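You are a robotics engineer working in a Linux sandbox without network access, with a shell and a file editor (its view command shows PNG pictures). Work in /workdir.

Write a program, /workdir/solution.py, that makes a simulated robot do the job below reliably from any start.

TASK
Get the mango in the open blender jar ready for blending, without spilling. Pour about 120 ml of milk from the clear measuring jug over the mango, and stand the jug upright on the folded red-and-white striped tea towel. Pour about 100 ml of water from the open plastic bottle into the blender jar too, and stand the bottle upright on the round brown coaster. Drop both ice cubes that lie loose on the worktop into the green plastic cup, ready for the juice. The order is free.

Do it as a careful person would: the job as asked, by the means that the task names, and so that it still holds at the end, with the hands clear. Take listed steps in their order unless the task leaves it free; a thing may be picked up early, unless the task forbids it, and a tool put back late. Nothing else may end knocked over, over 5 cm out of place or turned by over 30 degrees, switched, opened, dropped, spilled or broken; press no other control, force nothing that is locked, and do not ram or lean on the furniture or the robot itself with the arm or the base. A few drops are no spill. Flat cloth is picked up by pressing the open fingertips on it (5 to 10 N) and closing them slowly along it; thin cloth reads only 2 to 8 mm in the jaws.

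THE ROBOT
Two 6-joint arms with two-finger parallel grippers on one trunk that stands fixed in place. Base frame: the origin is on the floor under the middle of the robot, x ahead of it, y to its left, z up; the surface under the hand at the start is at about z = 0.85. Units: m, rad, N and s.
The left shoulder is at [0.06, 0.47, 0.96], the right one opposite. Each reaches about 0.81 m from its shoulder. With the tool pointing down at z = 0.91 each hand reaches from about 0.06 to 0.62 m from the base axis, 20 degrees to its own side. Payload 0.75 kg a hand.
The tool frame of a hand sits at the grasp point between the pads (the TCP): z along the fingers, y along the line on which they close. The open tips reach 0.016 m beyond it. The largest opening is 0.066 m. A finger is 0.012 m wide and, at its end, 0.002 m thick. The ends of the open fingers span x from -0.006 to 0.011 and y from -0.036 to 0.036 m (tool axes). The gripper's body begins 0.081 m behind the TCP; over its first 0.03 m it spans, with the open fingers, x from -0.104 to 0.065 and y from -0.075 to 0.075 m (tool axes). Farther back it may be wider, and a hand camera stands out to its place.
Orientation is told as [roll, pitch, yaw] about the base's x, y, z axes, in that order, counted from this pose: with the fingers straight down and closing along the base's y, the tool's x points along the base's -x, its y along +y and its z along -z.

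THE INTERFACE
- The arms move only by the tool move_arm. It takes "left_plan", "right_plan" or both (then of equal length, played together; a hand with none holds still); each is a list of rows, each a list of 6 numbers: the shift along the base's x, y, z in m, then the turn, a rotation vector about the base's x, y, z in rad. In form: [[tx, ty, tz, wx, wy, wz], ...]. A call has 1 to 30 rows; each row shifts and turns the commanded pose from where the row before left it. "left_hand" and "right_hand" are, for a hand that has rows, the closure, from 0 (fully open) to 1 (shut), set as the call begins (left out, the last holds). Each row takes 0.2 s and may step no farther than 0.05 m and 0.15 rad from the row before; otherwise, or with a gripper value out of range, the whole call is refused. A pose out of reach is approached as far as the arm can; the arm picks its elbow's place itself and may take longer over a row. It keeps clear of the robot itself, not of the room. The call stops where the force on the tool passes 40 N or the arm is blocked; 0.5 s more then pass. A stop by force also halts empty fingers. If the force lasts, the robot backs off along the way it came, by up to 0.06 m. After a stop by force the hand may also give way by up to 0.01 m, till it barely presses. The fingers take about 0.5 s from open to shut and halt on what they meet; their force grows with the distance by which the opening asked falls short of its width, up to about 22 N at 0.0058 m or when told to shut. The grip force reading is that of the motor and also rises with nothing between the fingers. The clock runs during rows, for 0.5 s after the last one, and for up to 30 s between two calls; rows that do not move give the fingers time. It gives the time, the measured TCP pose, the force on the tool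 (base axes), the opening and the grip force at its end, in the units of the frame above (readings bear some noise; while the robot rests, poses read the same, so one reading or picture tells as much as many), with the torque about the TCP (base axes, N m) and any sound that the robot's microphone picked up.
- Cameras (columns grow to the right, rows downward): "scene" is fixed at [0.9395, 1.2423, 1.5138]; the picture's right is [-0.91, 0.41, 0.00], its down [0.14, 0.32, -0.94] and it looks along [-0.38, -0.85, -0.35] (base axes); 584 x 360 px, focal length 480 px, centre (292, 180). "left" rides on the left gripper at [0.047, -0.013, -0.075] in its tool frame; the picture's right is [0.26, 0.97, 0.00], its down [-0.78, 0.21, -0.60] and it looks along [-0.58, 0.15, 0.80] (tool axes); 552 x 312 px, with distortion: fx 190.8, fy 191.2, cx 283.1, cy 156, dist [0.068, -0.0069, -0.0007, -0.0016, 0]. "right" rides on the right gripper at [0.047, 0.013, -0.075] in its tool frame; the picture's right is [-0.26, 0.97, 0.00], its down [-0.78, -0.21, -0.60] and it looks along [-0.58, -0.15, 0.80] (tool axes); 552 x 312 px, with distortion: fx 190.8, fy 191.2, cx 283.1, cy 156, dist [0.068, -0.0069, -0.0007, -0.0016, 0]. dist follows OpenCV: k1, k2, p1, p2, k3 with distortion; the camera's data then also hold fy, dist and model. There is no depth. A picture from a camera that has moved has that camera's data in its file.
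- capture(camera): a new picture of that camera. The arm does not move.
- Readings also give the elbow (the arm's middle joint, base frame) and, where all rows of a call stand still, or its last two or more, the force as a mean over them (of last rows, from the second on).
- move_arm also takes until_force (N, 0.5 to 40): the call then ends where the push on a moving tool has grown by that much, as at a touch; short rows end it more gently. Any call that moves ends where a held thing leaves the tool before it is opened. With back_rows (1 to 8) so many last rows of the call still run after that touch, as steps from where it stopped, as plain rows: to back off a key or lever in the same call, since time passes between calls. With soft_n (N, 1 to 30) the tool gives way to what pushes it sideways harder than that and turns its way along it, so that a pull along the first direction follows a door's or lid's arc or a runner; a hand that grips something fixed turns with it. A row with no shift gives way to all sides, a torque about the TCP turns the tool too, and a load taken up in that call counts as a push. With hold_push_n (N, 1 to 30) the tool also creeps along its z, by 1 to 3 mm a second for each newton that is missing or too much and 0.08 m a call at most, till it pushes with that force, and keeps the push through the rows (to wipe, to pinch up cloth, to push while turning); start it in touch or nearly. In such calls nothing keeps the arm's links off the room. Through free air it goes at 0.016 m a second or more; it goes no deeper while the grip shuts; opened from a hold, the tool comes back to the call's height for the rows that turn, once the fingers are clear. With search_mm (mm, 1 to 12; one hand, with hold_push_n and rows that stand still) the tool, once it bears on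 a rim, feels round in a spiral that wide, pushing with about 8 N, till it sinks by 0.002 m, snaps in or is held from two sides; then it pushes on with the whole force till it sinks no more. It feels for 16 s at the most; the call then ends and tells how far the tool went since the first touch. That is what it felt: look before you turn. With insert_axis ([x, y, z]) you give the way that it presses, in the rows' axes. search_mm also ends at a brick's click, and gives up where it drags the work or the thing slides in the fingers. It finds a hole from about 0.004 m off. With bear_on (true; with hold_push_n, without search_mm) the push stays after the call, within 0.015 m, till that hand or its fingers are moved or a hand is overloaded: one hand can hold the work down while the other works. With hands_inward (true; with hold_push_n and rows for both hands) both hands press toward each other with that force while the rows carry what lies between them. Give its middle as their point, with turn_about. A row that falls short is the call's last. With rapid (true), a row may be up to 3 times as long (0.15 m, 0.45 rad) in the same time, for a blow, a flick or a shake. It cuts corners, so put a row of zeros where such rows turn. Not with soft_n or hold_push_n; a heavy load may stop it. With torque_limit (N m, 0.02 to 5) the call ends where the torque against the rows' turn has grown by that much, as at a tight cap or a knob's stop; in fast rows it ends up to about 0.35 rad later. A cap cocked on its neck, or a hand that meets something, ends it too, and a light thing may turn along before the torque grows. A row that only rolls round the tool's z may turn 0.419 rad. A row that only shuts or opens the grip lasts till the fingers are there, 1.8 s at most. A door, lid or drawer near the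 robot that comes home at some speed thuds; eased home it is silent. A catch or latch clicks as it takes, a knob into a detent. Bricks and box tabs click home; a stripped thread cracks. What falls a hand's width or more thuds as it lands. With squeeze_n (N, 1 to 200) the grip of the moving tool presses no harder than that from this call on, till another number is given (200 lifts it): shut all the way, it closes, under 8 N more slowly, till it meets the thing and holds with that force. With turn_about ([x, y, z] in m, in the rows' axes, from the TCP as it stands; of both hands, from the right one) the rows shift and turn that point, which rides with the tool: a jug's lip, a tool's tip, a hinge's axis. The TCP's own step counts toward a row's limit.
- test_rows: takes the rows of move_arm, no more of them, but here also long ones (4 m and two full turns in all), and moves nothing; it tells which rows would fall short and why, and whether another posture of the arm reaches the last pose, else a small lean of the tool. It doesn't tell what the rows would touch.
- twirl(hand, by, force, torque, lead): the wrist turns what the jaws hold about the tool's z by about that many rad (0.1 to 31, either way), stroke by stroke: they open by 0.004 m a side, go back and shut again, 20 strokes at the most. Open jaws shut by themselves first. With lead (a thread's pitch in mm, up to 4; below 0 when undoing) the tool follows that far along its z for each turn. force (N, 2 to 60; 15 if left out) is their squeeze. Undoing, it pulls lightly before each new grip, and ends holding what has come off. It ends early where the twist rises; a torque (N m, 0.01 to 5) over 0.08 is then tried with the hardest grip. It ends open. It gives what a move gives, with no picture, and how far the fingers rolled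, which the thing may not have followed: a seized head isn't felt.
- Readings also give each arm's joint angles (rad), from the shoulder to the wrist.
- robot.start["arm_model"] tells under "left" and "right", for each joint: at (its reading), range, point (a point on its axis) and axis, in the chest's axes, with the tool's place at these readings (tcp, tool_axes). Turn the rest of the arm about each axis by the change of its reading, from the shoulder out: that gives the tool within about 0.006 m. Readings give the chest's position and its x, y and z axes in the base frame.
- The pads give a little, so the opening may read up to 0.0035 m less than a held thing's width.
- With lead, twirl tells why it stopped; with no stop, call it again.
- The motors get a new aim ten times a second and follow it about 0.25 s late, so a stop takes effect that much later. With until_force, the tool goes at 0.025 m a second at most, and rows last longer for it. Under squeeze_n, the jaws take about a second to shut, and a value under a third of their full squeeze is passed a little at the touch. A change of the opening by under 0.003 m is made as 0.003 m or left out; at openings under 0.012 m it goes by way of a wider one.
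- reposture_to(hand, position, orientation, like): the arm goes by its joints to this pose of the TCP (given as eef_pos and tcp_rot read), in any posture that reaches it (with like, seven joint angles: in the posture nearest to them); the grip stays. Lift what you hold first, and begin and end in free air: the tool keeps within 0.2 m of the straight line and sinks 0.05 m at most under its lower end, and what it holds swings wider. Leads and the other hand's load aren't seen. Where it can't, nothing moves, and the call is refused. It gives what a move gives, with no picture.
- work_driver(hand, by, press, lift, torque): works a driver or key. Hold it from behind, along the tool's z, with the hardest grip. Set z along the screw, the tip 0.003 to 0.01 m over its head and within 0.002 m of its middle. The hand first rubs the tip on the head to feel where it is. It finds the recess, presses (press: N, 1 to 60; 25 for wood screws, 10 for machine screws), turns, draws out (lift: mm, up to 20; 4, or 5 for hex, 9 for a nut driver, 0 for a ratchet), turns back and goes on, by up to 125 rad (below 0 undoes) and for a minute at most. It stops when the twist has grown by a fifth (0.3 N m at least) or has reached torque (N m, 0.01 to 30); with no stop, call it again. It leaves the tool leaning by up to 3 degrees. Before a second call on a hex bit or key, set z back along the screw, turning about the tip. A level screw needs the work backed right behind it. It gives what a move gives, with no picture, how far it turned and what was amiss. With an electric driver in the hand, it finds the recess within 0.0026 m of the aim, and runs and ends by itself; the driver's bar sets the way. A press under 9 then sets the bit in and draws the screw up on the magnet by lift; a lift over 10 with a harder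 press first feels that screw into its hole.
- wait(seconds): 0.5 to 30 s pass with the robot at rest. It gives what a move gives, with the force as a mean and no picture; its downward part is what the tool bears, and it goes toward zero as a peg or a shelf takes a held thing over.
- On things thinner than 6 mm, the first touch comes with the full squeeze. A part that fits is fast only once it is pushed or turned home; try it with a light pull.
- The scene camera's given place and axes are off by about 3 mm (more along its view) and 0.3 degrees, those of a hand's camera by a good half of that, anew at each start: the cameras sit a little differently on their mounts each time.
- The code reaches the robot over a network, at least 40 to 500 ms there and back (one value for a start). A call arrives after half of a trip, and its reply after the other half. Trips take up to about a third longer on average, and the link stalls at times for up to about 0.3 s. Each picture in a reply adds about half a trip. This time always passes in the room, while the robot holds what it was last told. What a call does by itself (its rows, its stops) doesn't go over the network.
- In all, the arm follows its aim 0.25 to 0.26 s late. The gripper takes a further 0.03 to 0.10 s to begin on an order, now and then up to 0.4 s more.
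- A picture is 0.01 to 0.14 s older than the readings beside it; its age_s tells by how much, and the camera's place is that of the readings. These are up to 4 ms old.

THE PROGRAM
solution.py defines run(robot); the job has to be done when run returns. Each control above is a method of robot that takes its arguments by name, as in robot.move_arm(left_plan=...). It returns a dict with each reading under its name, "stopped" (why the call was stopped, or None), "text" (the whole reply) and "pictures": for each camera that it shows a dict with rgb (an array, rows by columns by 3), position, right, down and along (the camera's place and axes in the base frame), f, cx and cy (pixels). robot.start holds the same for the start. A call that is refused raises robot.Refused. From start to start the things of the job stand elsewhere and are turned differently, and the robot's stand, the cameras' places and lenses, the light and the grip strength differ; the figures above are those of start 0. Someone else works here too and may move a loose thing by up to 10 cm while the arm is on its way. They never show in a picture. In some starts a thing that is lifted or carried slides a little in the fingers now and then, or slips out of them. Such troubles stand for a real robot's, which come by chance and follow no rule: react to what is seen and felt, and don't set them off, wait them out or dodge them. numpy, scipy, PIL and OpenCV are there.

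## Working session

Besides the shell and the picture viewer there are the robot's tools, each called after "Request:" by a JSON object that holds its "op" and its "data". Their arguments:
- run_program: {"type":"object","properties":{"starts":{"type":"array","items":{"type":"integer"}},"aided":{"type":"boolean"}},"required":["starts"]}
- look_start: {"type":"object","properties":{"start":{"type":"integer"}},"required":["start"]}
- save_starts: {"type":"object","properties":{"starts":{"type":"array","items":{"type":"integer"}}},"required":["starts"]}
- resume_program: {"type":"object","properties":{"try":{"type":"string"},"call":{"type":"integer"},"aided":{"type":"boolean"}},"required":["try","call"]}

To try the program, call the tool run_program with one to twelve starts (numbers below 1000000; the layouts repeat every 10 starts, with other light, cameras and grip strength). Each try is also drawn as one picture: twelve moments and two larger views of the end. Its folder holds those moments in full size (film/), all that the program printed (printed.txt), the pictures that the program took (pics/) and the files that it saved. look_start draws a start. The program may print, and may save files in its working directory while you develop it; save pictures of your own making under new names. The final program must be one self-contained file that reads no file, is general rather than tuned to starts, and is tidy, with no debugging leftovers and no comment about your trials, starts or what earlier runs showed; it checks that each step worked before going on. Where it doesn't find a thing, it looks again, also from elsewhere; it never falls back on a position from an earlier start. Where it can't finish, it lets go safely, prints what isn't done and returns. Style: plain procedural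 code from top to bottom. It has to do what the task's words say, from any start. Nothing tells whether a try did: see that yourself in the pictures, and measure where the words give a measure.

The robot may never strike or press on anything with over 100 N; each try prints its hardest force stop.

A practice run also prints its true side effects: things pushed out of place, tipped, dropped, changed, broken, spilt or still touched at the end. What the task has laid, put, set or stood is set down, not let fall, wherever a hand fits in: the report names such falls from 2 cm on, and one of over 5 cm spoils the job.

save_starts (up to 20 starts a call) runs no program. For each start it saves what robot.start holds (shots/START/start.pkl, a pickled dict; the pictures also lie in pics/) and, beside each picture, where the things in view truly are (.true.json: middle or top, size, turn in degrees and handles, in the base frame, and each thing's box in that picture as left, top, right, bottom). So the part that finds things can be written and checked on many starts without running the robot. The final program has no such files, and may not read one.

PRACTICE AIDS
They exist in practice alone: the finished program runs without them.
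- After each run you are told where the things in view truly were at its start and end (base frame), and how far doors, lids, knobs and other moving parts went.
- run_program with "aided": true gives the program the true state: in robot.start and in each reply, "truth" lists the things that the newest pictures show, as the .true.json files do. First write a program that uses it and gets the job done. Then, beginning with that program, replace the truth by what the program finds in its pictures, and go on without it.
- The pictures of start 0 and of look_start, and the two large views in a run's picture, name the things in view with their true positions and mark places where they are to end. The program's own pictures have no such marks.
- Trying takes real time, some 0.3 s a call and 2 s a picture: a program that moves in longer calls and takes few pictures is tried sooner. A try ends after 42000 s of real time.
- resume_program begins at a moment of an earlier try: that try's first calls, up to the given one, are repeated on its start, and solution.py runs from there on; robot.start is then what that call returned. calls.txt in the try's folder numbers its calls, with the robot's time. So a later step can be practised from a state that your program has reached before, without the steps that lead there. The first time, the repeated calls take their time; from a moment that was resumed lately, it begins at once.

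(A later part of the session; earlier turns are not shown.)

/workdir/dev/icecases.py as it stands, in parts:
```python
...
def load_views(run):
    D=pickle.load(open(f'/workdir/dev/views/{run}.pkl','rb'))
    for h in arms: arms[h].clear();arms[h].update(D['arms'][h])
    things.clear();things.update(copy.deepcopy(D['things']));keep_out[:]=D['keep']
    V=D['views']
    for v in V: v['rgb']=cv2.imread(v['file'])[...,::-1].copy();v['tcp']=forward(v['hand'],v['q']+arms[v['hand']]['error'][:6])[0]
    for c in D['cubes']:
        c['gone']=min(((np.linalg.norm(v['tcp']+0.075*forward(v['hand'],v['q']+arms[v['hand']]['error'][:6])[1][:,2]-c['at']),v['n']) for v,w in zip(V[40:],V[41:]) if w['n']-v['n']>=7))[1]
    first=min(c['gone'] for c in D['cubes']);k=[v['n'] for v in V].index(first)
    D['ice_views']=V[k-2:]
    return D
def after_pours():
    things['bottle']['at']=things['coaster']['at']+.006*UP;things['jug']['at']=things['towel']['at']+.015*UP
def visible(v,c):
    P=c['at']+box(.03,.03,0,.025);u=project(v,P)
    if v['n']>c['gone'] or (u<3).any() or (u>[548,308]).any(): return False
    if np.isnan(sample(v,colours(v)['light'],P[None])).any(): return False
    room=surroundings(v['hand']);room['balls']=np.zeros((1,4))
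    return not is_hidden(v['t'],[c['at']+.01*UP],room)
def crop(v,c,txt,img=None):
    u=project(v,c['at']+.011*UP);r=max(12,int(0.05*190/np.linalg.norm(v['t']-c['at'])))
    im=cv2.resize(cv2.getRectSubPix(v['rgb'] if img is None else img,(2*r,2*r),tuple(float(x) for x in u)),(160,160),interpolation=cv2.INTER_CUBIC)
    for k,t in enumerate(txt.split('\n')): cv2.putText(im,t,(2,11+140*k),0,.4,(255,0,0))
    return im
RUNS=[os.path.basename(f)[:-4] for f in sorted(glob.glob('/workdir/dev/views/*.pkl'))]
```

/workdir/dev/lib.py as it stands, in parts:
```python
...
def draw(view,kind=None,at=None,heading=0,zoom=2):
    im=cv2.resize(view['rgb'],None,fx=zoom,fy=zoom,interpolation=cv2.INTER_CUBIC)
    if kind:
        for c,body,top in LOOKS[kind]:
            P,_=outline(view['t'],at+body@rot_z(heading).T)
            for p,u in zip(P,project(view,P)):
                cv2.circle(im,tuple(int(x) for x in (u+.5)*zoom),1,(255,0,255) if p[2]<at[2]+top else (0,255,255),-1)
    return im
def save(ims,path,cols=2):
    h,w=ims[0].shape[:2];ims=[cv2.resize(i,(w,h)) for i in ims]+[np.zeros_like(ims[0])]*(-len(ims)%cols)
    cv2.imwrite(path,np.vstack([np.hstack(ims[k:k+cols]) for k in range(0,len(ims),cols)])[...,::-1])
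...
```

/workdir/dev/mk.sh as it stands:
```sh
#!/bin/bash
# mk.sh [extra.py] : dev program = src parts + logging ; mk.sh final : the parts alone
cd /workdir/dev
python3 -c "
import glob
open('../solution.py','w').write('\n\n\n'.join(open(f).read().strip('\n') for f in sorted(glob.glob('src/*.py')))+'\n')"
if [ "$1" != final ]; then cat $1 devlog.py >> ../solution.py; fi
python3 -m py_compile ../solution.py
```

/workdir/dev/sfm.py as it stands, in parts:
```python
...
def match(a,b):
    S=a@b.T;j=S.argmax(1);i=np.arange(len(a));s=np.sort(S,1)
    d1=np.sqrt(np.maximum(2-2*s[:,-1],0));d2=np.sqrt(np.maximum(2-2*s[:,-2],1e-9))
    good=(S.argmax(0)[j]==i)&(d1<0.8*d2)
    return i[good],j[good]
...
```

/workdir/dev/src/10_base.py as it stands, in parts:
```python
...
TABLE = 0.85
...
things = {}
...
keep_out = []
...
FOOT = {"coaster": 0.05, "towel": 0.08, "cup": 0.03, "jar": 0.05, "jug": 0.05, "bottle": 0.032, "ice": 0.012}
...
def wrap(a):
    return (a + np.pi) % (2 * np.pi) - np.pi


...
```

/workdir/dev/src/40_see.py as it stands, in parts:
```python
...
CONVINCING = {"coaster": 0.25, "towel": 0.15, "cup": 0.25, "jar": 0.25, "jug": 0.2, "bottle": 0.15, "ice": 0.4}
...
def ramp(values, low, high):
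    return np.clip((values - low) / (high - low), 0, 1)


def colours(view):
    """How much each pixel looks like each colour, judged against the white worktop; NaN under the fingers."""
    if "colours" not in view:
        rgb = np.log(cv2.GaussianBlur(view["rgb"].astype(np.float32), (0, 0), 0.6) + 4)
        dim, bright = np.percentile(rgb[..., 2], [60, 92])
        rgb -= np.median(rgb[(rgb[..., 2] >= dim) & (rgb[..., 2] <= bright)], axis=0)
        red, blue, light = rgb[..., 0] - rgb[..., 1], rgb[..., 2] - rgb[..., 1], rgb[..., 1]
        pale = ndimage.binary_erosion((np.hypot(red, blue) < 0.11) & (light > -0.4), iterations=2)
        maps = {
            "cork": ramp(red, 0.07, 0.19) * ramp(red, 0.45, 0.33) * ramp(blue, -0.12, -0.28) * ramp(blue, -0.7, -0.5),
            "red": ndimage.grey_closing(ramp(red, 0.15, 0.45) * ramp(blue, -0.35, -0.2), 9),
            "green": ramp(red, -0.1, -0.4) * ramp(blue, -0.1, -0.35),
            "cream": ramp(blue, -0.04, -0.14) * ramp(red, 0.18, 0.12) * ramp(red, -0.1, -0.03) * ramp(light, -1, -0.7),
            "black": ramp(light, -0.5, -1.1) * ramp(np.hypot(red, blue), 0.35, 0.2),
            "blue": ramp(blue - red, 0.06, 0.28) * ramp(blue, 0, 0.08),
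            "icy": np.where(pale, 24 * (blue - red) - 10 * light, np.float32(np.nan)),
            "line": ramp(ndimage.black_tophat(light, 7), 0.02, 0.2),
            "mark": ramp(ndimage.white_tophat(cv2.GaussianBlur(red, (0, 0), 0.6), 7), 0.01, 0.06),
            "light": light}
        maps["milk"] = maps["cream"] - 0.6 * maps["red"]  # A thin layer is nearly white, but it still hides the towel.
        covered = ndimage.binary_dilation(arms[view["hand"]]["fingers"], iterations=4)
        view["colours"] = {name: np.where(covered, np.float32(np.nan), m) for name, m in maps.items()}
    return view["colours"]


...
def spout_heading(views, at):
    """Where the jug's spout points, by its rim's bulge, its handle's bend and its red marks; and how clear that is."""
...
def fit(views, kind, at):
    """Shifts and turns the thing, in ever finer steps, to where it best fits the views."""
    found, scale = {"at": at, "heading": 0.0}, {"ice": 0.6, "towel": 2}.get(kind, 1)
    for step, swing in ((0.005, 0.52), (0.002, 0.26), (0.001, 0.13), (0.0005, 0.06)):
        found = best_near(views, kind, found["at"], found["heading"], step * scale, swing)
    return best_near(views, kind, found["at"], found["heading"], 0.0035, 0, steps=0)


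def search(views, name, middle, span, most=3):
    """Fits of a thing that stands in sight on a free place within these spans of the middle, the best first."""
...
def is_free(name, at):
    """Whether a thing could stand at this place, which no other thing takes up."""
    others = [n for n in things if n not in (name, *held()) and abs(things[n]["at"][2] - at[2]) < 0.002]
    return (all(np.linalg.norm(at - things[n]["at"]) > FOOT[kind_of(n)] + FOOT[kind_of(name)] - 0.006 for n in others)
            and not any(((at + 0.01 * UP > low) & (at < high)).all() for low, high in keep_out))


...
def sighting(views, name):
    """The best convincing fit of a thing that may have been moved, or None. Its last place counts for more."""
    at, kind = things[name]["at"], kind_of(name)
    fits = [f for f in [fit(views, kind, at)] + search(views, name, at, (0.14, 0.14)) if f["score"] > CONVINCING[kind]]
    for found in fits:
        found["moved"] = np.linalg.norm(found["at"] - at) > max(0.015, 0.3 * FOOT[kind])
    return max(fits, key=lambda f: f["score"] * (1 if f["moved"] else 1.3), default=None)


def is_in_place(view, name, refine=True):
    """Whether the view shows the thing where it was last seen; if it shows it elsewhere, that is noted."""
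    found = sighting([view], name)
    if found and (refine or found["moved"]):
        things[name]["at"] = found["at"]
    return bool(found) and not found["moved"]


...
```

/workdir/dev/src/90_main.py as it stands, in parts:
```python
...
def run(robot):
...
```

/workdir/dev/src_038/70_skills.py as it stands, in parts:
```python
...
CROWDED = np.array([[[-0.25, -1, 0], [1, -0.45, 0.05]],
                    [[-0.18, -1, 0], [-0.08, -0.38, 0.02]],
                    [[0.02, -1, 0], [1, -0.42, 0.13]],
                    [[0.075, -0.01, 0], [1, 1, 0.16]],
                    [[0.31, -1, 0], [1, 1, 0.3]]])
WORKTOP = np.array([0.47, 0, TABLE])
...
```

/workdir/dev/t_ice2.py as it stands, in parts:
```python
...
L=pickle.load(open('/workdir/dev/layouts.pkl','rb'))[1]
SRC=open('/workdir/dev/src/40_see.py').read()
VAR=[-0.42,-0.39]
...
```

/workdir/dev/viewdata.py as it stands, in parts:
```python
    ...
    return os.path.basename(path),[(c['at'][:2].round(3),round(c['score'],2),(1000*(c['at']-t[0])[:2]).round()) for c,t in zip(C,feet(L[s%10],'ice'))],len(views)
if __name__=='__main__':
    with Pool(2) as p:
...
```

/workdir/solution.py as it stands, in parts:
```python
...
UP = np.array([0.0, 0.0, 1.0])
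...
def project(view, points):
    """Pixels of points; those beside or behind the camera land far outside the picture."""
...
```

```bash
cd /workdir && cat > dev/t_ice3.py <<'E'
"""true / false ice scores on the ice-phase views, for source variants and synthetic exposure"""
exec(open('/workdir/dev/icecases.py').read())
from multiprocessing import Pool
OLD=open('/workdir/dev/src_038/40_see.py').read()
def rep(s,*pairs):
    for a,b in zip(pairs[::2],pairs[1::2]):
        assert s.count(a)==1,a;s=s.replace(a,b)
    return s
exec(open(sys.argv[1]).read())
WH={'as is':None,'warm':[232,214,204],'cool':[208,220,238],'flat':[228,228,228]}
def job(run):
    D=load_views(run);after_pours();out=[];white={}
    for h in arms:
        W=[]
        for v in D['views']:
            if v['hand']==h:
                a=v['rgb'][::3,::3];lo,hi=np.percentile(a[...,2],[60,92]);W.append(np.median(a[(a[...,2]>=lo)&(a[...,2]<=hi)],0))
        white[h]=np.median(W,0)
    for v in D['ice_views']:
        exec(OLD,globals())
        C=[c for c in D['cubes'] if np.linalg.norm(v['t']-c['at'])<.32 and visible(v,c)]
        if not C: continue
        for wn,w in WH.items():
            for vn,src in VAR.items():
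                exec(src,globals());u=dict(v);u.pop('colours',None)
                if w: u['rgb']=np.clip(v['rgb']*(w/white[v['hand']]),0,255).astype(np.uint8)
                F=search([u],'ice',C[0]['at'],(.14,.14)) if FALSE else []
                false=max([f['score'] for f in F if min(np.linalg.norm(f['at']-c['at']) for c in D['cubes'])>.025],default=0)
                for c in C:
                    f=fit([u],'ice',c['at']);out.append((wn,vn,run[-2:]+'/%d'%v['n'],f['score'],false,np.linalg.norm(f['at']-c['at'])))
    return out
if __name__=='__main__':
    with Pool(2) as p: R=sum(p.map(job,RUNS,1),[])
    for wn in WH:
        for vn in VAR:
            r=sorted([x for x in R if x[:2]==(wn,vn)],key=lambda x:x[3]);t=np.array([x[3] for x in r]);f=np.array([x[4] for x in r]);e=np.array([x[5] for x in r if x[3]>.4])*1000
            print('%-6s %-6s n%d <.4:%2d <.6:%2d  err95 %.1f max %.0f false'%(wn,vn,len(t),(t<.4).sum(),(t<.6).sum(),np.percentile(e,95),e.max()),np.unique(f.round(2))[::-1][:5],' '.join('%s=%.2f'%(x[2],x[3]) for x in r[:6]))
E
cat > /tmp/var1.py <<'E'
FALSE=False
A=rep(OLD,'''        rgb = np.log(cv2.GaussianBlur(view["rgb"].astype(np.float32), (0, 0), 0.6) + 4)
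        dim, bright = np.percentile(rgb[..., 2], [60, 92])
        rgb -= np.median(rgb[(rgb[..., 2] >= dim) & (rgb[..., 2] <= bright)], axis=0)
''','''        rgb = cv2.GaussianBlur(view["rgb"].astype(np.float32), (0, 0), 0.6)
        burnt, rgb = ramp(rgb.max(2), 249, 254), np.log(rgb + 4)
        sound = rgb[burnt == 0]
        dim, bright = np.percentile(sound[:, 2], [60, 92])
        rgb -= np.median(sound[(sound[:, 2] >= dim) & (sound[:, 2] <= bright)], axis=0)
''')
B=rep(A,'24 * (blue - red) - 10 * light','(1 - burnt) * (24 * (blue - red) - 10 * light) - 10 * burnt * rgb.max(2)')
C=rep(A,'24 * (blue - red) - 10 * light','(1 - burnt) * (24 * (blue - red) - 10 * light) - burnt * (10 * rgb.max(2) + 1)')
Dd=rep(A,'24 * (blue - red) - 10 * light','24 * np.minimum(blue - red, 0.16 - 0.2 * burnt) - 10 * light')
VAR=dict(old=OLD,A=A,B=B,C=C,D=Dd)
E
time python3 dev/t_ice3.py /tmp/var1.py
```

```text
as is  old    n120 <.4: 6 <.6:16  err95 5.5 max 10 false [0] 64/313=-0.08 64/311=-0.00 51/265=0.02 64/328=0.33 64/308=0.34 64/362=0.35
as is  A      n120 <.4: 6 <.6:16  err95 5.5 max 10 false [0] 64/313=-0.23 64/311=-0.09 51/265=0.02 64/308=0.17 64/328=0.33 64/362=0.35
as is  B      n120 <.4: 3 <.6:12  err95 5.2 max 10 false [0] 51/265=0.02 64/328=0.33 64/362=0.35 53/303=0.41 50/298=0.42 69/269=0.42
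as is  C      n120 <.4: 3 <.6:12  err95 5.8 max 10 false [0] 51/265=0.02 64/328=0.33 64/362=0.35 53/303=0.41 50/298=0.42 69/269=0.42
as is  D      n120 <.4: 4 <.6:12  err95 5.7 max 10 false [0] 51/265=0.02 64/311=0.30 64/328=0.33 64/362=0.35 53/303=0.41 50/298=0.42
warm   old    n120 <.4:30 <.6:49  err95 4.9 max 10 false [0] 64/313=-0.05 50/267=0.00 57/288=0.00 64/326=0.00 67/267=0.00 67/302=0.00
warm   A      n120 <.4:44 <.6:60  err95 5.3 max 10 false [0] 64/313=-0.23 64/311=-0.06 60/279=-0.01 64/402=-0.00 50/267=0.00 51/265=0.00
warm   B      n120 <.4:29 <.6:40  err95 5.9 max 19 false [0] 60/279=-0.00 64/402=-0.00 51/265=0.00 55/307=0.00 56/269=0.00 56/269=0.00
warm   C      n120 <.4:28 <.6:40  err95 6.4 max 19 false [0] 60/279=-0.00 64/402=-0.00 51/265=0.00 55/307=0.00 56/269=0.00 56/269=0.00
warm   D      n120 <.4:27 <.6:38  err95 6.8 max 18 false [0] 60/279=-0.01 64/402=-0.00 51/265=0.00 55/307=0.00 56/269=0.00 56/269=0.00
cool   old    n120 <.4:13 <.6:22  err95 6.7 max 14 false [0] 56/271=0.02 51/265=0.05 67/306=0.15 59/280=0.23 56/271=0.27 59/317=0.27
cool   A      n120 <.4:26 <.6:36  err95 6.1 max 12 false [0] 50/267=0.00 51/265=0.00 55/307=0.00 59/280=0.00 63/279=0.00 64/402=0.00
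cool   B      n120 <.4:33 <.6:44  err95 5.9 max 11 false [0] 56/304=-0.00 56/301=-0.00 69/303=-0.00 50/265=0.00 50/265=0.00 50/267=0.00
cool   C      n120 <.4:31 <.6:43  err95 6.7 max 11 false [0] 59/317=-0.00 56/304=-0.00 50/265=0.00 50/265=0.00 50/267=0.00 51/265=0.00
cool   D      n120 <.4:30 <.6:39  err95 6.2 max 11 false [0] 59/317=-0.00 50/267=0.00 51/265=0.00 55/307=0.00 59/280=0.00 63/279=0.00
flat   old    n120 <.4: 7 <.6:16  err95 5.4 max 10 false [0] 51/265=0.04 67/267=0.18 64/311=0.19 64/313=0.28 64/328=0.36 64/362=0.37
flat   A      n120 <.4:25 <.6:35  err95 5.4 max 10 false [0] 64/402=-0.00 51/265=0.00 55/307=0.00 56/269=0.00 56/269=0.00 56/301=0.00
flat   B      n120 <.4:29 <.6:40  err95 6.3 max 12 false [0] 64/402=-0.00 51/265=0.00 55/307=0.00 56/269=0.00 56/269=0.00 56/304=0.00
flat   C      n120 <.4:24 <.6:38  err95 6.8 max 16 false [0] 64/402=-0.00 51/265=0.00 55/307=0.00 56/269=0.00 56/269=0.00 56/304=0.00
flat   D      n120 <.4:25 <.6:35  err95 6.8 max 14 false [0] 64/402=-0.00 51/265=0.00 55/307=0.00 56/269=0.00 56/269=0.00 56/304=0.00
real	1m25.476s
user	2m37.498s
sys	0m2.071s
```

```bash
cd /workdir && cat > /tmp/var2.py <<'E'
FALSE=False
def mk(th,pc): return rep(OLD,'''        rgb = np.log(cv2.GaussianBlur(view["rgb"].astype(np.float32), (0, 0), 0.6) + 4)
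        dim, bright''','''        rgb = cv2.GaussianBlur(view["rgb"].astype(np.float32), (0, 0), 0.6)
        burnt, rgb = rgb > %d, np.log(rgb + 4)
        sound = rgb[~burnt.any(2)]
        white = np.median(sound[sound[:, 1] >= np.percentile(sound[:, 1], %d)], axis=0)
        rgb = np.where(burnt, white + (rgb - white).max(2, keepdims=True), rgb)
        dim, bright'''%(th,pc))
VAR=dict(old=OLD,F=mk(252,90),G=mk(250,80),H=mk(248,90),I=mk(250,95))
E
time python3 dev/t_ice3.py /tmp/var2.py
```

```text
as is  old    n120 <.4: 6 <.6:16  err95 5.5 max 10 false [0] 64/313=-0.08 64/311=-0.00 51/265=0.02 64/328=0.33 64/308=0.34 64/362=0.35
as is  F      n120 <.4: 3 <.6:12  err95 5.8 max 10 false [0] 51/265=0.02 64/328=0.33 64/362=0.35 53/303=0.41 50/298=0.42 69/269=0.42
as is  G      n120 <.4: 3 <.6:11  err95 5.3 max 10 false [0] 51/265=0.02 64/328=0.33 64/362=0.35 53/303=0.41 50/298=0.42 69/269=0.42
as is  H      n120 <.4: 3 <.6:12  err95 5.3 max 10 false [0] 51/265=0.02 64/328=0.33 64/362=0.35 53/303=0.41 50/298=0.42 69/269=0.42
as is  I      n120 <.4: 3 <.6:12  err95 5.2 max 10 false [0] 51/265=0.02 64/328=0.33 64/362=0.35 53/303=0.41 50/298=0.42 69/269=0.42
warm   old    n120 <.4:30 <.6:49  err95 4.9 max 10 false [0] 64/313=-0.05 50/267=0.00 57/288=0.00 64/326=0.00 67/267=0.00 67/302=0.00
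warm   F      n120 <.4: 3 <.6:13  err95 5.5 max 10 false [0] 51/265=0.03 64/328=0.33 64/362=0.34 50/298=0.43 53/303=0.43 69/269=0.43
warm   G      n120 <.4: 3 <.6:13  err95 5.6 max 10 false [0] 51/265=0.02 64/362=0.34 64/328=0.36 50/298=0.43 53/303=0.43 69/269=0.43
warm   H      n120 <.4: 4 <.6:14  err95 5.6 max 10 false [0] 51/265=0.02 50/296=0.31 64/328=0.36 64/362=0.37 64/311=0.41 50/298=0.43
warm   I      n120 <.4: 3 <.6:14  err95 5.8 max 10 false [0] 51/265=0.02 64/362=0.34 64/328=0.36 69/269=0.43 50/298=0.43 53/303=0.43
cool   old    n120 <.4:13 <.6:22  err95 6.7 max 14 false [0] 56/271=0.02 51/265=0.05 67/306=0.15 59/280=0.23 56/271=0.27 59/317=0.27
cool   F      n120 <.4: 6 <.6:16  err95 5.5 max 11 false [0] 51/265=0.03 64/311=0.03 64/313=0.09 64/362=0.34 64/328=0.35 64/308=0.36
cool   G      n120 <.4: 8 <.6:14  err95 5.6 max 11 false [0] 64/313=-0.04 64/311=0.03 51/265=0.03 64/308=0.30 64/362=0.33 64/328=0.34
cool   H      n120 <.4: 8 <.6:15  err95 5.4 max 11 false [0] 64/313=-0.06 64/311=0.03 51/265=0.03 64/308=0.34 64/362=0.35 64/328=0.35
cool   I      n120 <.4: 7 <.6:15  err95 5.7 max 11 false [0] 64/313=-0.06 51/265=0.03 64/311=0.04 64/328=0.35 50/296=0.35 64/362=0.36
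flat   old    n120 <.4: 7 <.6:16  err95 5.4 max 10 false [0] 51/265=0.04 67/267=0.18 64/311=0.19 64/313=0.28 64/328=0.36 64/362=0.37
flat   F      n120 <.4: 6 <.6:16  err95 5.5 max 10 false [0] 51/265=0.03 67/267=0.12 57/292=0.33 64/362=0.35 64/328=0.36 50/267=0.36
flat   G      n120 <.4: 5 <.6:16  err95 5.6 max 10 false [0] 51/265=0.03 67/267=0.07 57/292=0.35 64/328=0.35 64/362=0.37 50/267=0.42
flat   H      n120 <.4: 7 <.6:19  err95 5.5 max 10 false [0] 51/265=0.02 67/267=0.04 64/311=0.28 57/292=0.29 64/328=0.36 64/362=0.37
flat   I      n120 <.4: 8 <.6:21  err95 5.6 max 10 false [0] 51/265=0.04 67/267=0.06 57/292=0.28 50/267=0.30 64/311=0.31 64/328=0.35
real	1m32.457s
user	2m51.001s
sys	0m2.101s
```

```bash
cd /workdir && python3 - <<'E'
p='dev/src/40_see.py';s=open(p).read()
a='''def colours(view):
'''
b='''def log_colours(picture):
    """The picture's logarithm, with burnt-out channels made up from the others and from the nearly white pixels."""
    rgb = cv2.GaussianBlur(picture.astype(np.float32), (0, 0), 0.6)
    burnt, rgb = rgb > 252, np.log(rgb + 4)
    sound = rgb[~burnt.any(2)]
    white = np.median(sound[sound[:, 1] >= np.percentile(sound[:, 1], 90)], axis=0)
    return np.where(burnt, white + (rgb - white).max(2, keepdims=True), rgb)


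def colours(view):
'''
assert s.count(a)==1;s=s.replace(a,b)
a='''        rgb = np.log(cv2.GaussianBlur(view["rgb"].astype(np.float32), (0, 0), 0.6) + 4)
'''
assert s.count(a)==1;s=s.replace(a,'''        rgb = log_colours(view["rgb"])
''')
open(p,'w').write(s)
E
cat > /tmp/i4.py <<'E'
exec(open('/workdir/dev/icecases.py').read())
A=[];B=[]
for run,n in (('038_start51',265),('039_start64',328),('038_start53',303),('038_start50',298),('039_start69',269),('039_start64',311),('039_start64',404)):
    D=load_views(run);after_pours();v=[v for v in D['views'] if v['n']==n][0]
    c=min((c for c in D['cubes'] if visible(v,c)),key=lambda c:fit([v],'ice',c['at'])['score']);f=fit([v],'ice',c['at'])
    print(run,n,f['score'],project(v,c['at']),v['q'].round(2))
    m=colours(v)['icy'];u=project(v,c['at']+.011*UP);x,y=u.astype(int);base=np.nanmedian(m[max(y-25,0):y+25,max(x-25,0):x+25])
    im=np.repeat(np.clip(np.nan_to_num(m-base)*50+100,0,255)[...,None],3,2).astype(np.uint8);im[np.isnan(m)]=(0,0,160)
    for L,src in ((A,v['rgb']),(B,im)):
        d=draw(dict(v,rgb=src),'ice',f['at'],f['heading'],3);L.append(cv2.getRectSubPix(d,(230,230),tuple(float(k) for k in u*3)))
save(A+B,'/tmp/i4.png',7)
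E
python3 /tmp/i4.py
```

```text
038_start51 265 0.023877358064055446 [356.4209  51.8046] [ 1.06  0.33  1.19  0.11  1.67 -0.63]
039_start64 328 0.33140173554420466 [277.6327  82.8255] [0.9  0.04 1.68 0.01 1.39 2.31]
038_start53 303 0.4127073585987091 [280.1964 112.6763] [ 0.96  0.12  1.88 -0.67  0.75 -2.01]
038_start50 298 0.41764369606971735 [280.3255  85.7321] [ 0.89 -0.12  2.01  0.03  1.25 -1.  ]
039_start69 269 0.4242558181285858 [283.769   84.0885] [ 0.65  0.05  1.86  0.08  1.1  -0.23]
039_start64 311 0.45697975158691406 [289.2888  99.3862] [ 1.16  0.6   1.04  0.15  1.08 -0.28]
039_start64 404 0.49792337417602545 [280.0164  86.4334] [ 0.88  0.    1.85 -0.02  1.27 -0.32]
```

View /tmp/i4.png

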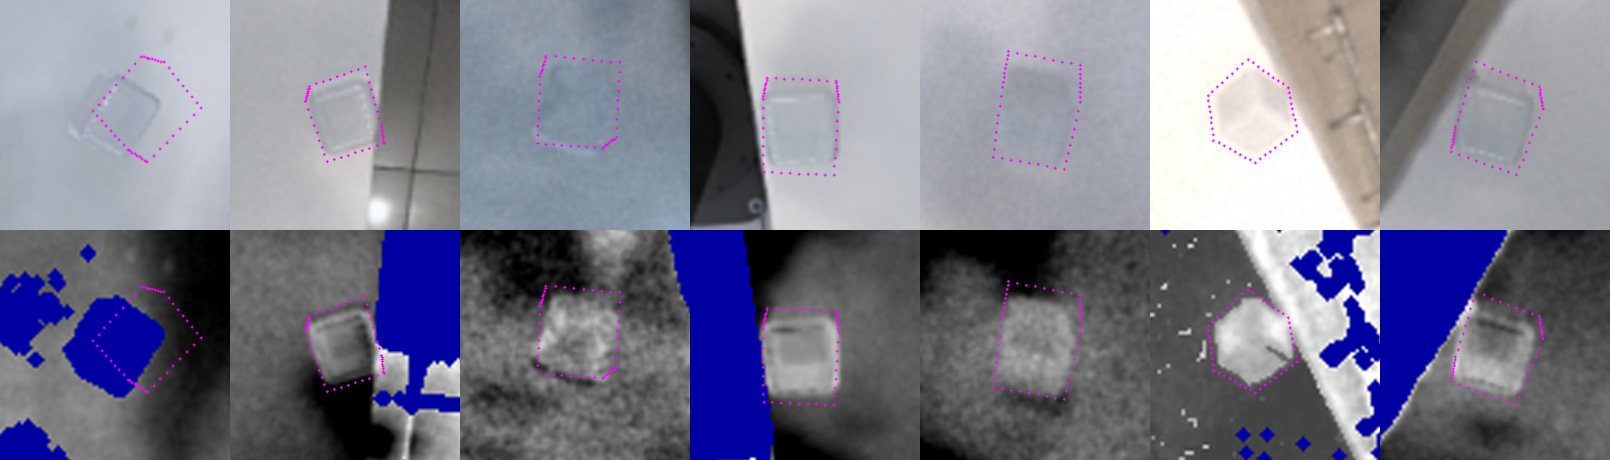

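```bash
cd /workdir && cat > /tmp/i5.py <<'E'
exec(open('/workdir/dev/icecases.py').read())
from multiprocessing import Pool
D=load_views('038_start51');v=[v for v in D['views'] if v['n']==265][0]
rgb=log_colours(v['rgb']);dim,bright=np.percentile(rgb[...,2],[60,92]);rgb-=np.median(rgb[(rgb[...,2]>=dim)&(rgb[...,2]<=bright)],axis=0)
p=rgb[50:58,353:361].mean((0,1));print('51/265 cube red blue light',p[0]-p[1],p[2]-p[1],p[1])
def job(run):
    D=load_views(run);after_pours();out=[];rng=np.random.default_rng(1)
    for v in D['ice_views']:
        k=0
        for _ in range(200):
            at=np.array([rng.uniform(.24,.48),rng.uniform(-.15,.35),TABLE]);c=dict(at=at,gone=999)
            if np.linalg.norm(v['t']-at)<.3 and is_free('ice',at) and min(np.linalg.norm(at-d['at']) for d in D['cubes'])>.04 and visible(v,c):
                f=fit([v],'ice',at);out.append((f['score'],crop(v,f,'%s/%d\n%.2f'%(run[-2:],v['n'],f['score']))));k+=1
                if k==12: break
    return out
with Pool(2) as p: R=sorted(sum(p.map(job,RUNS,1),[]),key=lambda r:-r[0])
s=np.array([r[0] for r in R]);print(len(s),'empty spots: pct50/90/99',np.percentile(s,[50,90,99]).round(2),'>.24',(s>.24).mean().round(4),'>.3',(s>.3).mean().round(4),'>.4',(s>.4).mean().round(4))
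save([r[1] for r in R[:20]],'/tmp/i5.png',10)
E
time python3 /tmp/i5.py
python3 - <<'E'
import glob,re,collections,numpy as np
S=collections.defaultdict(list)
for f in glob.glob('/workdir/runs/0[23]*/log.txt'):
    if f.split('/')[-2][:3] not in ('020','021','031','032','034','035','037'): continue
    for l in open(f):
        m=re.match(r'\s*\d+\s+\S+ (in place\?|recognise) (\w+).*?(\d\.\d\d)\[',l)
        if m: S[m[2],m[1]].append(float(m[3]))
for k in sorted(S): print(k,len(S[k]),np.sort(S[k])[:9])
E
```

```text
51/265 cube red blue light -0.06667063 0.09531909 0.15126687
1872 empty spots: pct50/90/99 [0.   0.13 0.3 ] >.24 0.0278 >.3 0.0101 >.4 0.0
('bottle', 'in place?') 48 [0.49 0.5  0.51 0.56 0.57 0.57 0.58 0.58 0.58]
('bottle', 'recognise') 89 [0.35 0.35 0.35 0.35 0.36 0.36 0.38 0.38 0.38]
('coaster', 'in place?') 50 [0.67 0.67 0.73 0.73 0.74 0.76 0.79 0.85 0.85]
('coaster', 'recognise') 1 [0.85]
('cup', 'in place?') 83 [0.29 0.3  0.3  0.31 0.31 0.31 0.31 0.32 0.33]
('cup', 'recognise') 84 [0.12 0.13 0.14 0.14 0.14 0.15 0.16 0.16 0.16]
('ice', 'in place?') 83 [0.54 0.59 0.61 0.61 0.63 0.63 0.74 0.76 0.77]
('ice', 'recognise') 93 [0.   0.08 0.16 0.18 0.19 0.23 0.24 0.28 0.46]
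('jar', 'in place?') 192 [0.5  0.5  0.54 0.54 0.55 0.55 0.55 0.56 0.57]
('jug', 'in place?') 45 [0.35 0.37 0.41 0.42 0.44 0.45 0.45 0.46 0.46]
('jug', 'recognise') 124 [0.09 0.1  0.1  0.1  0.11 0.11 0.12 0.12 0.12]
('towel', 'in place?') 46 [0.37 0.37 0.39 0.39 0.41 0.44 0.44 0.45 0.47]
('towel', 'recognise') 1 [0.61]
real	0m34.984s
user	0m59.245s
sys	0m1.479s
```

View /tmp/i5.png

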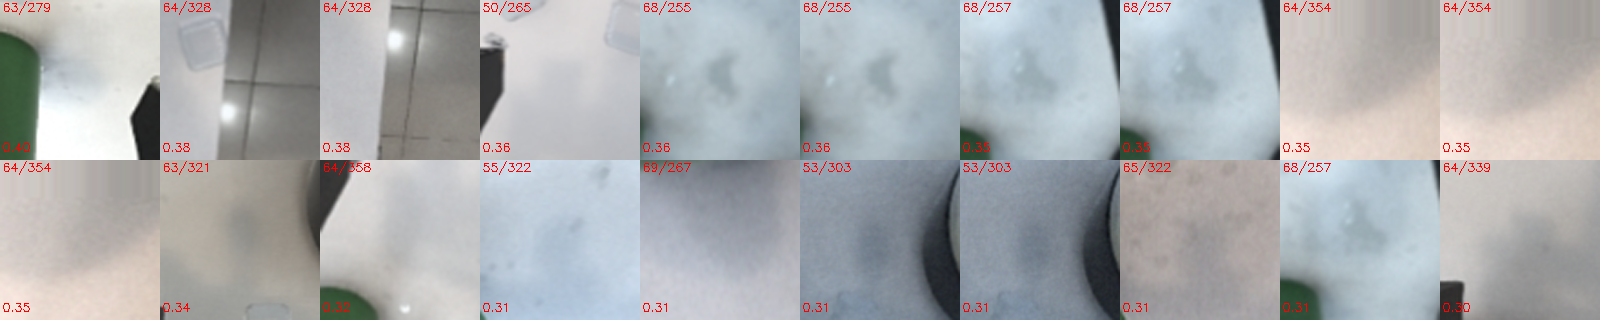

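```bash
cd /workdir && grep -h "in place? cup" runs/03[1247]*/log.txt | sort -k7 | head -5; grep -H "recognise cup" runs/03[1247]*/log.txt | head -4 | cut -c1-200; python3 - <<'E'
import glob,re,collections,numpy as np
S=collections.defaultdict(list);F=collections.defaultdict(list)
for f in glob.glob('/workdir/runs/0[23]*/log.txt'):
    if f.split('/')[-2][:3] not in ('020','031','032','034','035','037'): continue
    for l in open(f):
        m=re.match(r'\s*(\d+)\s+\S+ (in place\?|recognise) (\w+)',l)
        if not m: continue
        X=[(float(a),np.hypot(int(b),int(c))) for a,b,c in re.findall(r'(-?\d\.\d\d)\[err (-?\d+) (-?\d+)',l)][-4:]
        if not X: continue
        S[m[3],m[2]].append((max([a for a,e in X if e<25],default=0),f.split('/')[-2][-2:]+'/'+m[1]));F[m[3],m[2]].append(max([a for a,e in X if e>=25],default=0))
for k in sorted(S): print(k,len(S[k]),sorted(S[k])[:4],'false',np.sort(F[k])[::-1][:5])
E
```

```text
284  386.4 in place? cup True 0.30[err 4 6] 0.30[err 4 2] 0.24[err -28 29] 0.30[err 4 6]
246  334.4 in place? cup True 0.31[err 4 3] 0.31[err 4 3] 0.15[err -20 2] 0.12[err 4 56]
324  459.0 in place? cup True 0.32[err 3 3] 0.31[err 3 3] 0.25[err -26 4] 0.10[err 2 55]
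281  385.2 in place? cup True 0.34[err -0 2] 0.33[err -0 2] 0.34[err 0 2] 0.16[err -32 53]
286  377.9 in place? cup True 0.34[err 0 -5] 0.34[err 0 -5] 0.34[err -0 -4] 0.24[err 34 -38]
runs/031_start41/log.txt:275  389.9 recognise cup 1 True [err 4 -1] of 0.73[err 4 -0] 0.73[err 4 -0] 0.74[err 4 -1] 0.74[err 4 -1]
runs/031_start41/log.txt:310  436.9 recognise cup 1 True [err 3 0] of 0.30[err -69 -16 35deg] 0.07[err 4 -150 20deg] 0.22[err -64 -19 23deg] 0.73[err 3 0] 0.72[err 3 1] 0.72[err 3 1] 0.72[err 3 0]
runs/031_start42/log.txt:227  300.8 recognise cup 1 True [err 1 -4] of 0.62[err 1 -5] 0.62[err 1 -4] 0.62[err 1 -4] 0.62[err 1 -4]
runs/031_start42/log.txt:260  344.1 recognise cup 1 True [err 1 -4] of 0.39[no truth] 0.37[no truth] 0.37[no truth] 0.58[err 1 -4] 0.57[err 1 -4] 0.57[err 1 -4] 0.57[err 1 -4]
('bottle', 'in place?') 38 [(0.49, '40/82'), (0.5, '49/38'), (0.51, '48/38'), (0.57, '22/38')] false [0.44 0.39 0.29 0.26 0.22]
('bottle', 'recognise') 69 [(0.35, '22/129'), (0.35, '42/129'), (0.35, '44/118'), (0.36, '24/36')] false [0.47 0.38 0.38 0.37 0.25]
('coaster', 'in place?') 40 [(0.67, '11/106'), (0.67, '28/93'), (0.73, '47/98'), (0.73, '48/175')] false [0.26 0.21 0.21 0.21 0.17]
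('coaster', 'recognise') 1 [(0.85, '49/159')] false [0]
('cup', 'in place?') 63 [(0.29, '26/256'), (0.3, '11/284'), (0.3, '22/245'), (0.31, '22/285')] false [0.27 0.25 0.25 0.25 0.24]
('cup', 'recognise') 64 [(0.54, '27/229'), (0.55, '22/263'), (0.55, '27/263'), (0.56, '47/223')] false [0.26 0.23 0.23 0.22 0.22]
('ice', 'in place?') 63 [(0.54, '32/247'), (0.61, '26/243'), (0.61, '40/298'), (0.76, '24/261')] false [0.51 0.47 0.46 0.44 0.44]
('ice', 'recognise') 68 [(0.18, '43/249'), (0.46, '22/228'), (0.46, '42/272'), (0.48, '32/241')] false [0.98 0.97 0.85 0.74 0.73]
('jar', 'in place?') 152 [(0.5, '35/67'), (0.54, '45/55'), (0.54, '49/109'), (0.55, '25/51')] false [0.27 0.27 0.27 0.27 0.26]
('jug', 'in place?') 35 [(0.35, '40/169'), (0.37, '40/176'), (0.42, '20/134'), (0.44, '48/144')] false [0.22 0.19 0.18 0.17 0.16]
('jug', 'recognise') 82 [(0.31, '40/165'), (0.39, '36/168'), (0.42, '38/167'), (0.43, '44/167')] false [0.25 0.23 0.22 0.2  0.2 ]
('towel', 'in place?') 36 [(0, '23/114'), (0.37, '23/124'), (0.37, '28/191'), (0.39, '48/201')] false [0.44 0.24 0.   0.   0.  ]
('towel', 'recognise') 1 [(0.61, '23/118')] false [0]
```

```bash
cd /workdir && python3 - <<'E'
p='dev/src/40_see.py';s=open(p).read()
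a=s[s.index('    fits = [f for f in [fit(views, kind, at)] + search'):s.index('def is_in_place')]
b='''    fits = [fit(views, kind, at)] + search(views, name, at, (0.14, 0.14))
    for found in fits:
        found["moved"] = np.linalg.norm(found["at"] - at) > max(0.015, 0.3 * FOOT[kind])
        if not found["moved"]:
            found["score"] *= 1.6 if kind == "ice" else 1.3
    return max((f for f in fits if f["score"] > CONVINCING[kind]), key=lambda f: f["score"], default=None)


'''
s=s.replace(a,b);open(p,'w').write(s)
E
cat > /tmp/var3.py <<'E'
FALSE=True
NEW=open('/workdir/dev/src/40_see.py').read()
VAR=dict(old=OLD,new=NEW,c14=rep(NEW,'np.hypot(red, blue) < 0.11','np.hypot(red, blue) < 0.14'),sh=rep(NEW,'np.hypot(red, blue) < 0.11','np.hypot(red + 0.015, blue - 0.02) < 0.12'))
E
sed -i 's/^def job(run):/if FALSE: WH={"as is":None}\ndef job(run):/' dev/t_ice3.py; time python3 dev/t_ice3.py /tmp/var3.py; cat dev/t_survey.py
```

```text
as is  old    n120 <.4: 6 <.6:16  err95 5.5 max 10 false [0.75 0.62 0.49 0.44 0.42] 64/313=-0.08 64/311=-0.00 51/265=0.02 64/328=0.33 64/308=0.34 64/362=0.35
as is  new    n120 <.4: 3 <.6:12  err95 5.8 max 10 false [0.75 0.62 0.48 0.44 0.42] 51/265=0.02 64/328=0.33 64/362=0.35 53/303=0.41 50/298=0.42 69/269=0.42
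as is  c14    n120 <.4: 2 <.6:11  err95 5.8 max 10 false [0.75 0.62 0.48 0.44 0.42] 64/328=0.33 64/362=0.35 53/303=0.41 50/298=0.42 69/269=0.42 64/311=0.46
as is  sh     n120 <.4: 2 <.6:11  err95 5.8 max 10 false [0.75 0.62 0.48 0.44 0.42] 64/328=0.33 64/362=0.35 53/303=0.41 50/298=0.42 69/269=0.42 64/311=0.46
"""survey detection on logged surveys: t_survey.py 'runglob' [kinds]"""
exec(open('/workdir/dev/lib.py').read())
from multiprocessing import Pool
L=pickle.load(open('/workdir/dev/layouts.pkl','rb'))[1]
kinds=sys.argv[2:] or ["jar", "cup", "coaster", "towel", "bottle", "jug","ice"]
def job(key):
    D,V=load_run(key);V=[r['view'] for r in V.values()][:16];T=L[int(key.split('start')[1])%10]
    for v in V: v['R'],v['t']=camera_pose(v['hand'],v['q'],arms[v['hand']]['error'])
    things.clear();keep_out[:]=[];o='%-12s'%key.split('/')[-1]
    for k in ["jar", "cup", "coaster", "towel", "bottle", "jug","ice"]:
        tr=feet(T,k);t0=time.process_time()
        if k not in kinds:
            if k!='ice': things[k]=dict(at=np.r_[tr[0][0][:2],TABLE],heading=0)
            continue
        if k=='ice': keep_out[:]=things['jar']['at']+CROWDED
        F=search(V,k,WORKTOP-[.08,0,0],(.2,.45),8) if k=='ice' else search(V,k,WORKTOP,(.3,.6),2)
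        o+=' %s(%.0fs)'%(k[:3],time.process_time()-t0);shown=[]
        for f in F:
            if any(np.linalg.norm(f['at']-p)<.015 for p in shown) or len(shown)>3: continue
            shown.append(f['at']);e=min(np.linalg.norm((f['at']-t[0])[:2]) for t in tr)
            o+=' %.2f'%f['score']+('[%.0f]'%(e*1000) if e<.025 else 'X%s'%((f['at']-things.get('jar',f)['at'])[:2].round(2) if f['score']>.2 else ''))
        if F and k!='ice': things[k]=F[0]
    return o
if __name__=='__main__':
    with Pool(2) as p:
        for o in p.imap(job,[f[:-8] for f in sorted(glob.glob('/workdir/runs/'+sys.argv[1]+'/log.pkl'))]): print(o,flush=True)
real	1m40.130s
user	3m13.545s
sys	0m0.758s
```

```bash
cd /workdir && sed -i 's/np.hypot(red, blue) < 0.11/np.hypot(red, blue) < 0.14/' dev/src/40_see.py && cat > dev/t_survey2.py <<'E'
"""survey detection on dev/views, as is and overexposed"""
exec(open('/workdir/dev/icecases.py').read())
from multiprocessing import Pool
def job(a):
    run,w=a;D=load_views(run);V=D['views'][:18];ref=copy.deepcopy(things)
    if w:
        for h in arms:
            W=[]
            for v in V:
                if v['hand']==h:
                    x=v['rgb'][::3,::3];lo,hi=np.percentile(x[...,2],[60,92]);W.append(np.median(x[(x[...,2]>=lo)&(x[...,2]<=hi)],0))
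            for v in V:
                if v['hand']==h: v['rgb']=np.clip(v['rgb']*(w/np.median(W,0)),0,255).astype(np.uint8)
    things.clear();keep_out[:]=[];o=run[-2:]+(' W' if w else '  ')
    for k in ("jar","cup","coaster","towel","bottle","jug"):
        f=things[k]=search(V,k,WORKTOP,(.3,.6),2)[0];e=1000*np.linalg.norm(f['at']-ref[k]['at']);o+=' %.2f%s'%(f['score'],'[%.0f]'%e if e>1.5 else '')
    keep_out[:]=things['jar']['at']+CROWDED;o+=' sp%+.0f ice'%np.degrees(wrap(spout_heading(V,things['jug']['at'])[0]-ref['jug']['heading']))
    things['jar']['heading']=ref['jar']['heading'];things['jug']['heading']=ref['jug']['heading'];shown=[]
    for f in search(V,'ice',WORKTOP-[.08,0,0],(.2,.45),8):
        if any(np.linalg.norm(f['at']-p)<.018 for p in shown) or len(shown)>2: continue
        shown.append(f['at']);o+=' %.2f%s'%(f['score'],'' if min(np.linalg.norm(f['at']-c['at']) for c in D['cubes'])<.015 else 'X')
    return o
if __name__=='__main__':
    with Pool(2) as p:
        for o in p.imap(job,[(r,w) for r in RUNS for w in (None,[228,213,204])]): print(o,flush=True)
E
time python3 dev/t_survey2.py
```

```text
50   0.58 0.56 0.95 0.58 0.45 0.38 sp+0 ice 0.88 0.67 0.09X
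50 W 0.58 0.56 0.95 0.58 0.45 0.38 sp+0 ice 0.86 0.67 0.09X
51   0.62 0.68 0.98 0.61 0.56 0.54 sp+0 ice 0.93 0.43 0.09X
51 W 0.62 0.68 0.98 0.61 0.56 0.54 sp+0 ice 0.94 0.42 0.11X
52   0.55 0.59 0.99 0.51 0.46 0.49 sp+0 ice 0.96 0.48 0.09X
52 W 0.56 0.60 0.99 0.51 0.46 0.49 sp+0 ice 0.96 0.47 0.08X
53   0.55 0.81 0.96 0.58 0.45 0.52 sp+0 ice 0.75 0.50 0.10X
53 W 0.56 0.81 0.96 0.58 0.46 0.52 sp+0 ice 0.76 0.49 0.07X
54   0.54 0.60 0.96 0.55 0.41 0.49 sp+0 ice 0.88 0.57 0.13X
54 W 0.55 0.60 0.96 0.55 0.41 0.49 sp+0 ice 0.88 0.57 0.13X
55   0.60 0.60 0.96 0.52 0.48 0.54 sp+0 ice 0.87 0.58 0.08X
55 W 0.60 0.60 0.96 0.52 0.48 0.54 sp+0 ice 0.88 0.57 0.10X
56   0.61 0.57 0.73 0.50 0.53 0.46 sp+0 ice 0.84 0.81 0.12X
56 W 0.61 0.58 0.73 0.50 0.53 0.46 sp-1 ice 0.82 0.78 0.11X
57   0.57 0.54 0.91 0.55 0.58 0.52 sp+0 ice 0.99 0.94 0.07X
57 W 0.57 0.55 0.91 0.55 0.58 0.52 sp+0 ice 0.99 0.94 0.06X
58   0.47 0.59 0.93 0.48 0.40 0.50 sp+0 ice 1.02 0.91 0.10X
58 W 0.47 0.59 0.93 0.48 0.41 0.50 sp+0 ice 1.02 0.91 0.12X
59   0.59 0.58 0.89 0.52 0.39 0.47 sp+0 ice 1.00 0.77 0.22X
59 W 0.59 0.58 0.89 0.52 0.38 0.47 sp+0 ice 1.00 0.77 0.22X
60   0.54 0.51 0.89 0.48 0.43 0.31 sp+0 ice 0.86 0.73 0.12X
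60 W 0.54 0.50 0.89 0.48 0.43 0.31 sp+0 ice 0.87 0.72 0.12X
61   0.58 0.62 0.97 0.59 0.52 0.44 sp+0 ice 0.91 0.36 0.13X
61 W 0.58 0.63 0.97 0.60 0.52 0.45 sp+0 ice 0.91 0.36 0.13X
62   0.57 0.57 0.99 0.54 0.41 0.45 sp+0 ice 0.94 0.48 0.10X
62 W 0.57 0.57 0.99 0.54 0.41 0.45 sp+0 ice 0.95 0.45 0.11X
63   0.58 0.79 0.97 0.63 0.50 0.52 sp+0 ice 0.81 0.62 0.11X
63 W 0.58 0.79 0.96 0.63 0.50 0.52 sp+0 ice 0.81 0.62 0.11X
64   0.53 0.49 0.94 0.52 0.41 0.44 sp+0 ice 0.84 0.59 0.12X
64 W 0.53 0.49 0.94 0.52 0.41 0.44 sp+0 ice 0.83 0.60 0.11X
65   0.59 0.68 0.99 0.54 0.42 0.55 sp+0 ice 0.81 0.65 0.08X
65 W 0.59 0.68 0.99 0.54 0.42 0.55 sp+0 ice 0.80 0.58 0.07X
66   0.53 0.57 0.70 0.51 0.51 0.47 sp+0 ice 0.87 0.81 0.12X
66 W 0.53 0.57 0.70 0.51 0.51 0.47 sp+0 ice 0.87 0.79 0.11X
67   0.59 0.55 0.90 0.55 0.51 0.51 sp+0 ice 0.93 0.90 0.12X
67 W 0.59 0.56 0.91 0.55 0.51 0.51 sp+0 ice 0.92 0.89 0.11X
68   0.44 0.51 0.88 0.46 0.32 0.53 sp+0 ice 0.97 0.87 0.07X
68 W 0.44 0.51 0.88 0.45 0.32 0.54 sp+0 ice 0.94 0.85 0.07X
69   0.56 0.58 0.84 0.47 0.31 0.48 sp+0 ice 1.00 0.79 0.12X
69 W 0.57 0.58 0.84 0.47 0.32 0.48 sp+0 ice 1.00 0.79 0.12X
real	8m28.656s
user	16m40.939s
sys	0m2.150s
```

```bash
cd /workdir && dev/mk.sh final && cp -r dev/src dev/src_040 && md5sum solution.py && awk 'length>120' solution.py | wc -l && diff <(cat dev/src_038/*.py) <(cat dev/src/*.py); python3 -m pyflakes solution.py 2>&1 | head
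```

```text
e887bda25031c5864dc5359f3f8079b9  solution.py
0
661a662,670
> def log_colours(picture):
>     """The picture's logarithm, with burnt-out channels made up from the others and from the nearly white pixels."""
>     rgb = cv2.GaussianBlur(picture.astype(np.float32), (0, 0), 0.6)
>     burnt, rgb = rgb > 252, np.log(rgb + 4)
>     sound = rgb[~burnt.any(2)]
>     white = np.median(sound[sound[:, 1] >= np.percentile(sound[:, 1], 90)], axis=0)
>     return np.where(burnt, white + (rgb - white).max(2, keepdims=True), rgb)
> 
> 
665c674
<         rgb = np.log(cv2.GaussianBlur(view["rgb"].astype(np.float32), (0, 0), 0.6) + 4)
---
>         rgb = log_colours(view["rgb"])
669c678
<         pale = ndimage.binary_erosion((np.hypot(red, blue) < 0.11) & (light > -0.4), iterations=2)
---
>         pale = ndimage.binary_erosion((np.hypot(red, blue) < 0.14) & (light > -0.4), iterations=2)
824c833
<     fits = [f for f in [fit(views, kind, at)] + search(views, name, at, (0.14, 0.14)) if f["score"] > CONVINCING[kind]]
---
>     fits = [fit(views, kind, at)] + search(views, name, at, (0.14, 0.14))
827c836,838
<     return max(fits, key=lambda f: f["score"] * (1 if f["moved"] else 1.3), default=None)
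---
>         if not found["moved"]:
>             found["score"] *= 1.6 if kind == "ice" else 1.3
>     return max((f for f in fits if f["score"] > CONVINCING[kind]), key=lambda f: f["score"], default=None)
python3.13: No module named pyflakes
```

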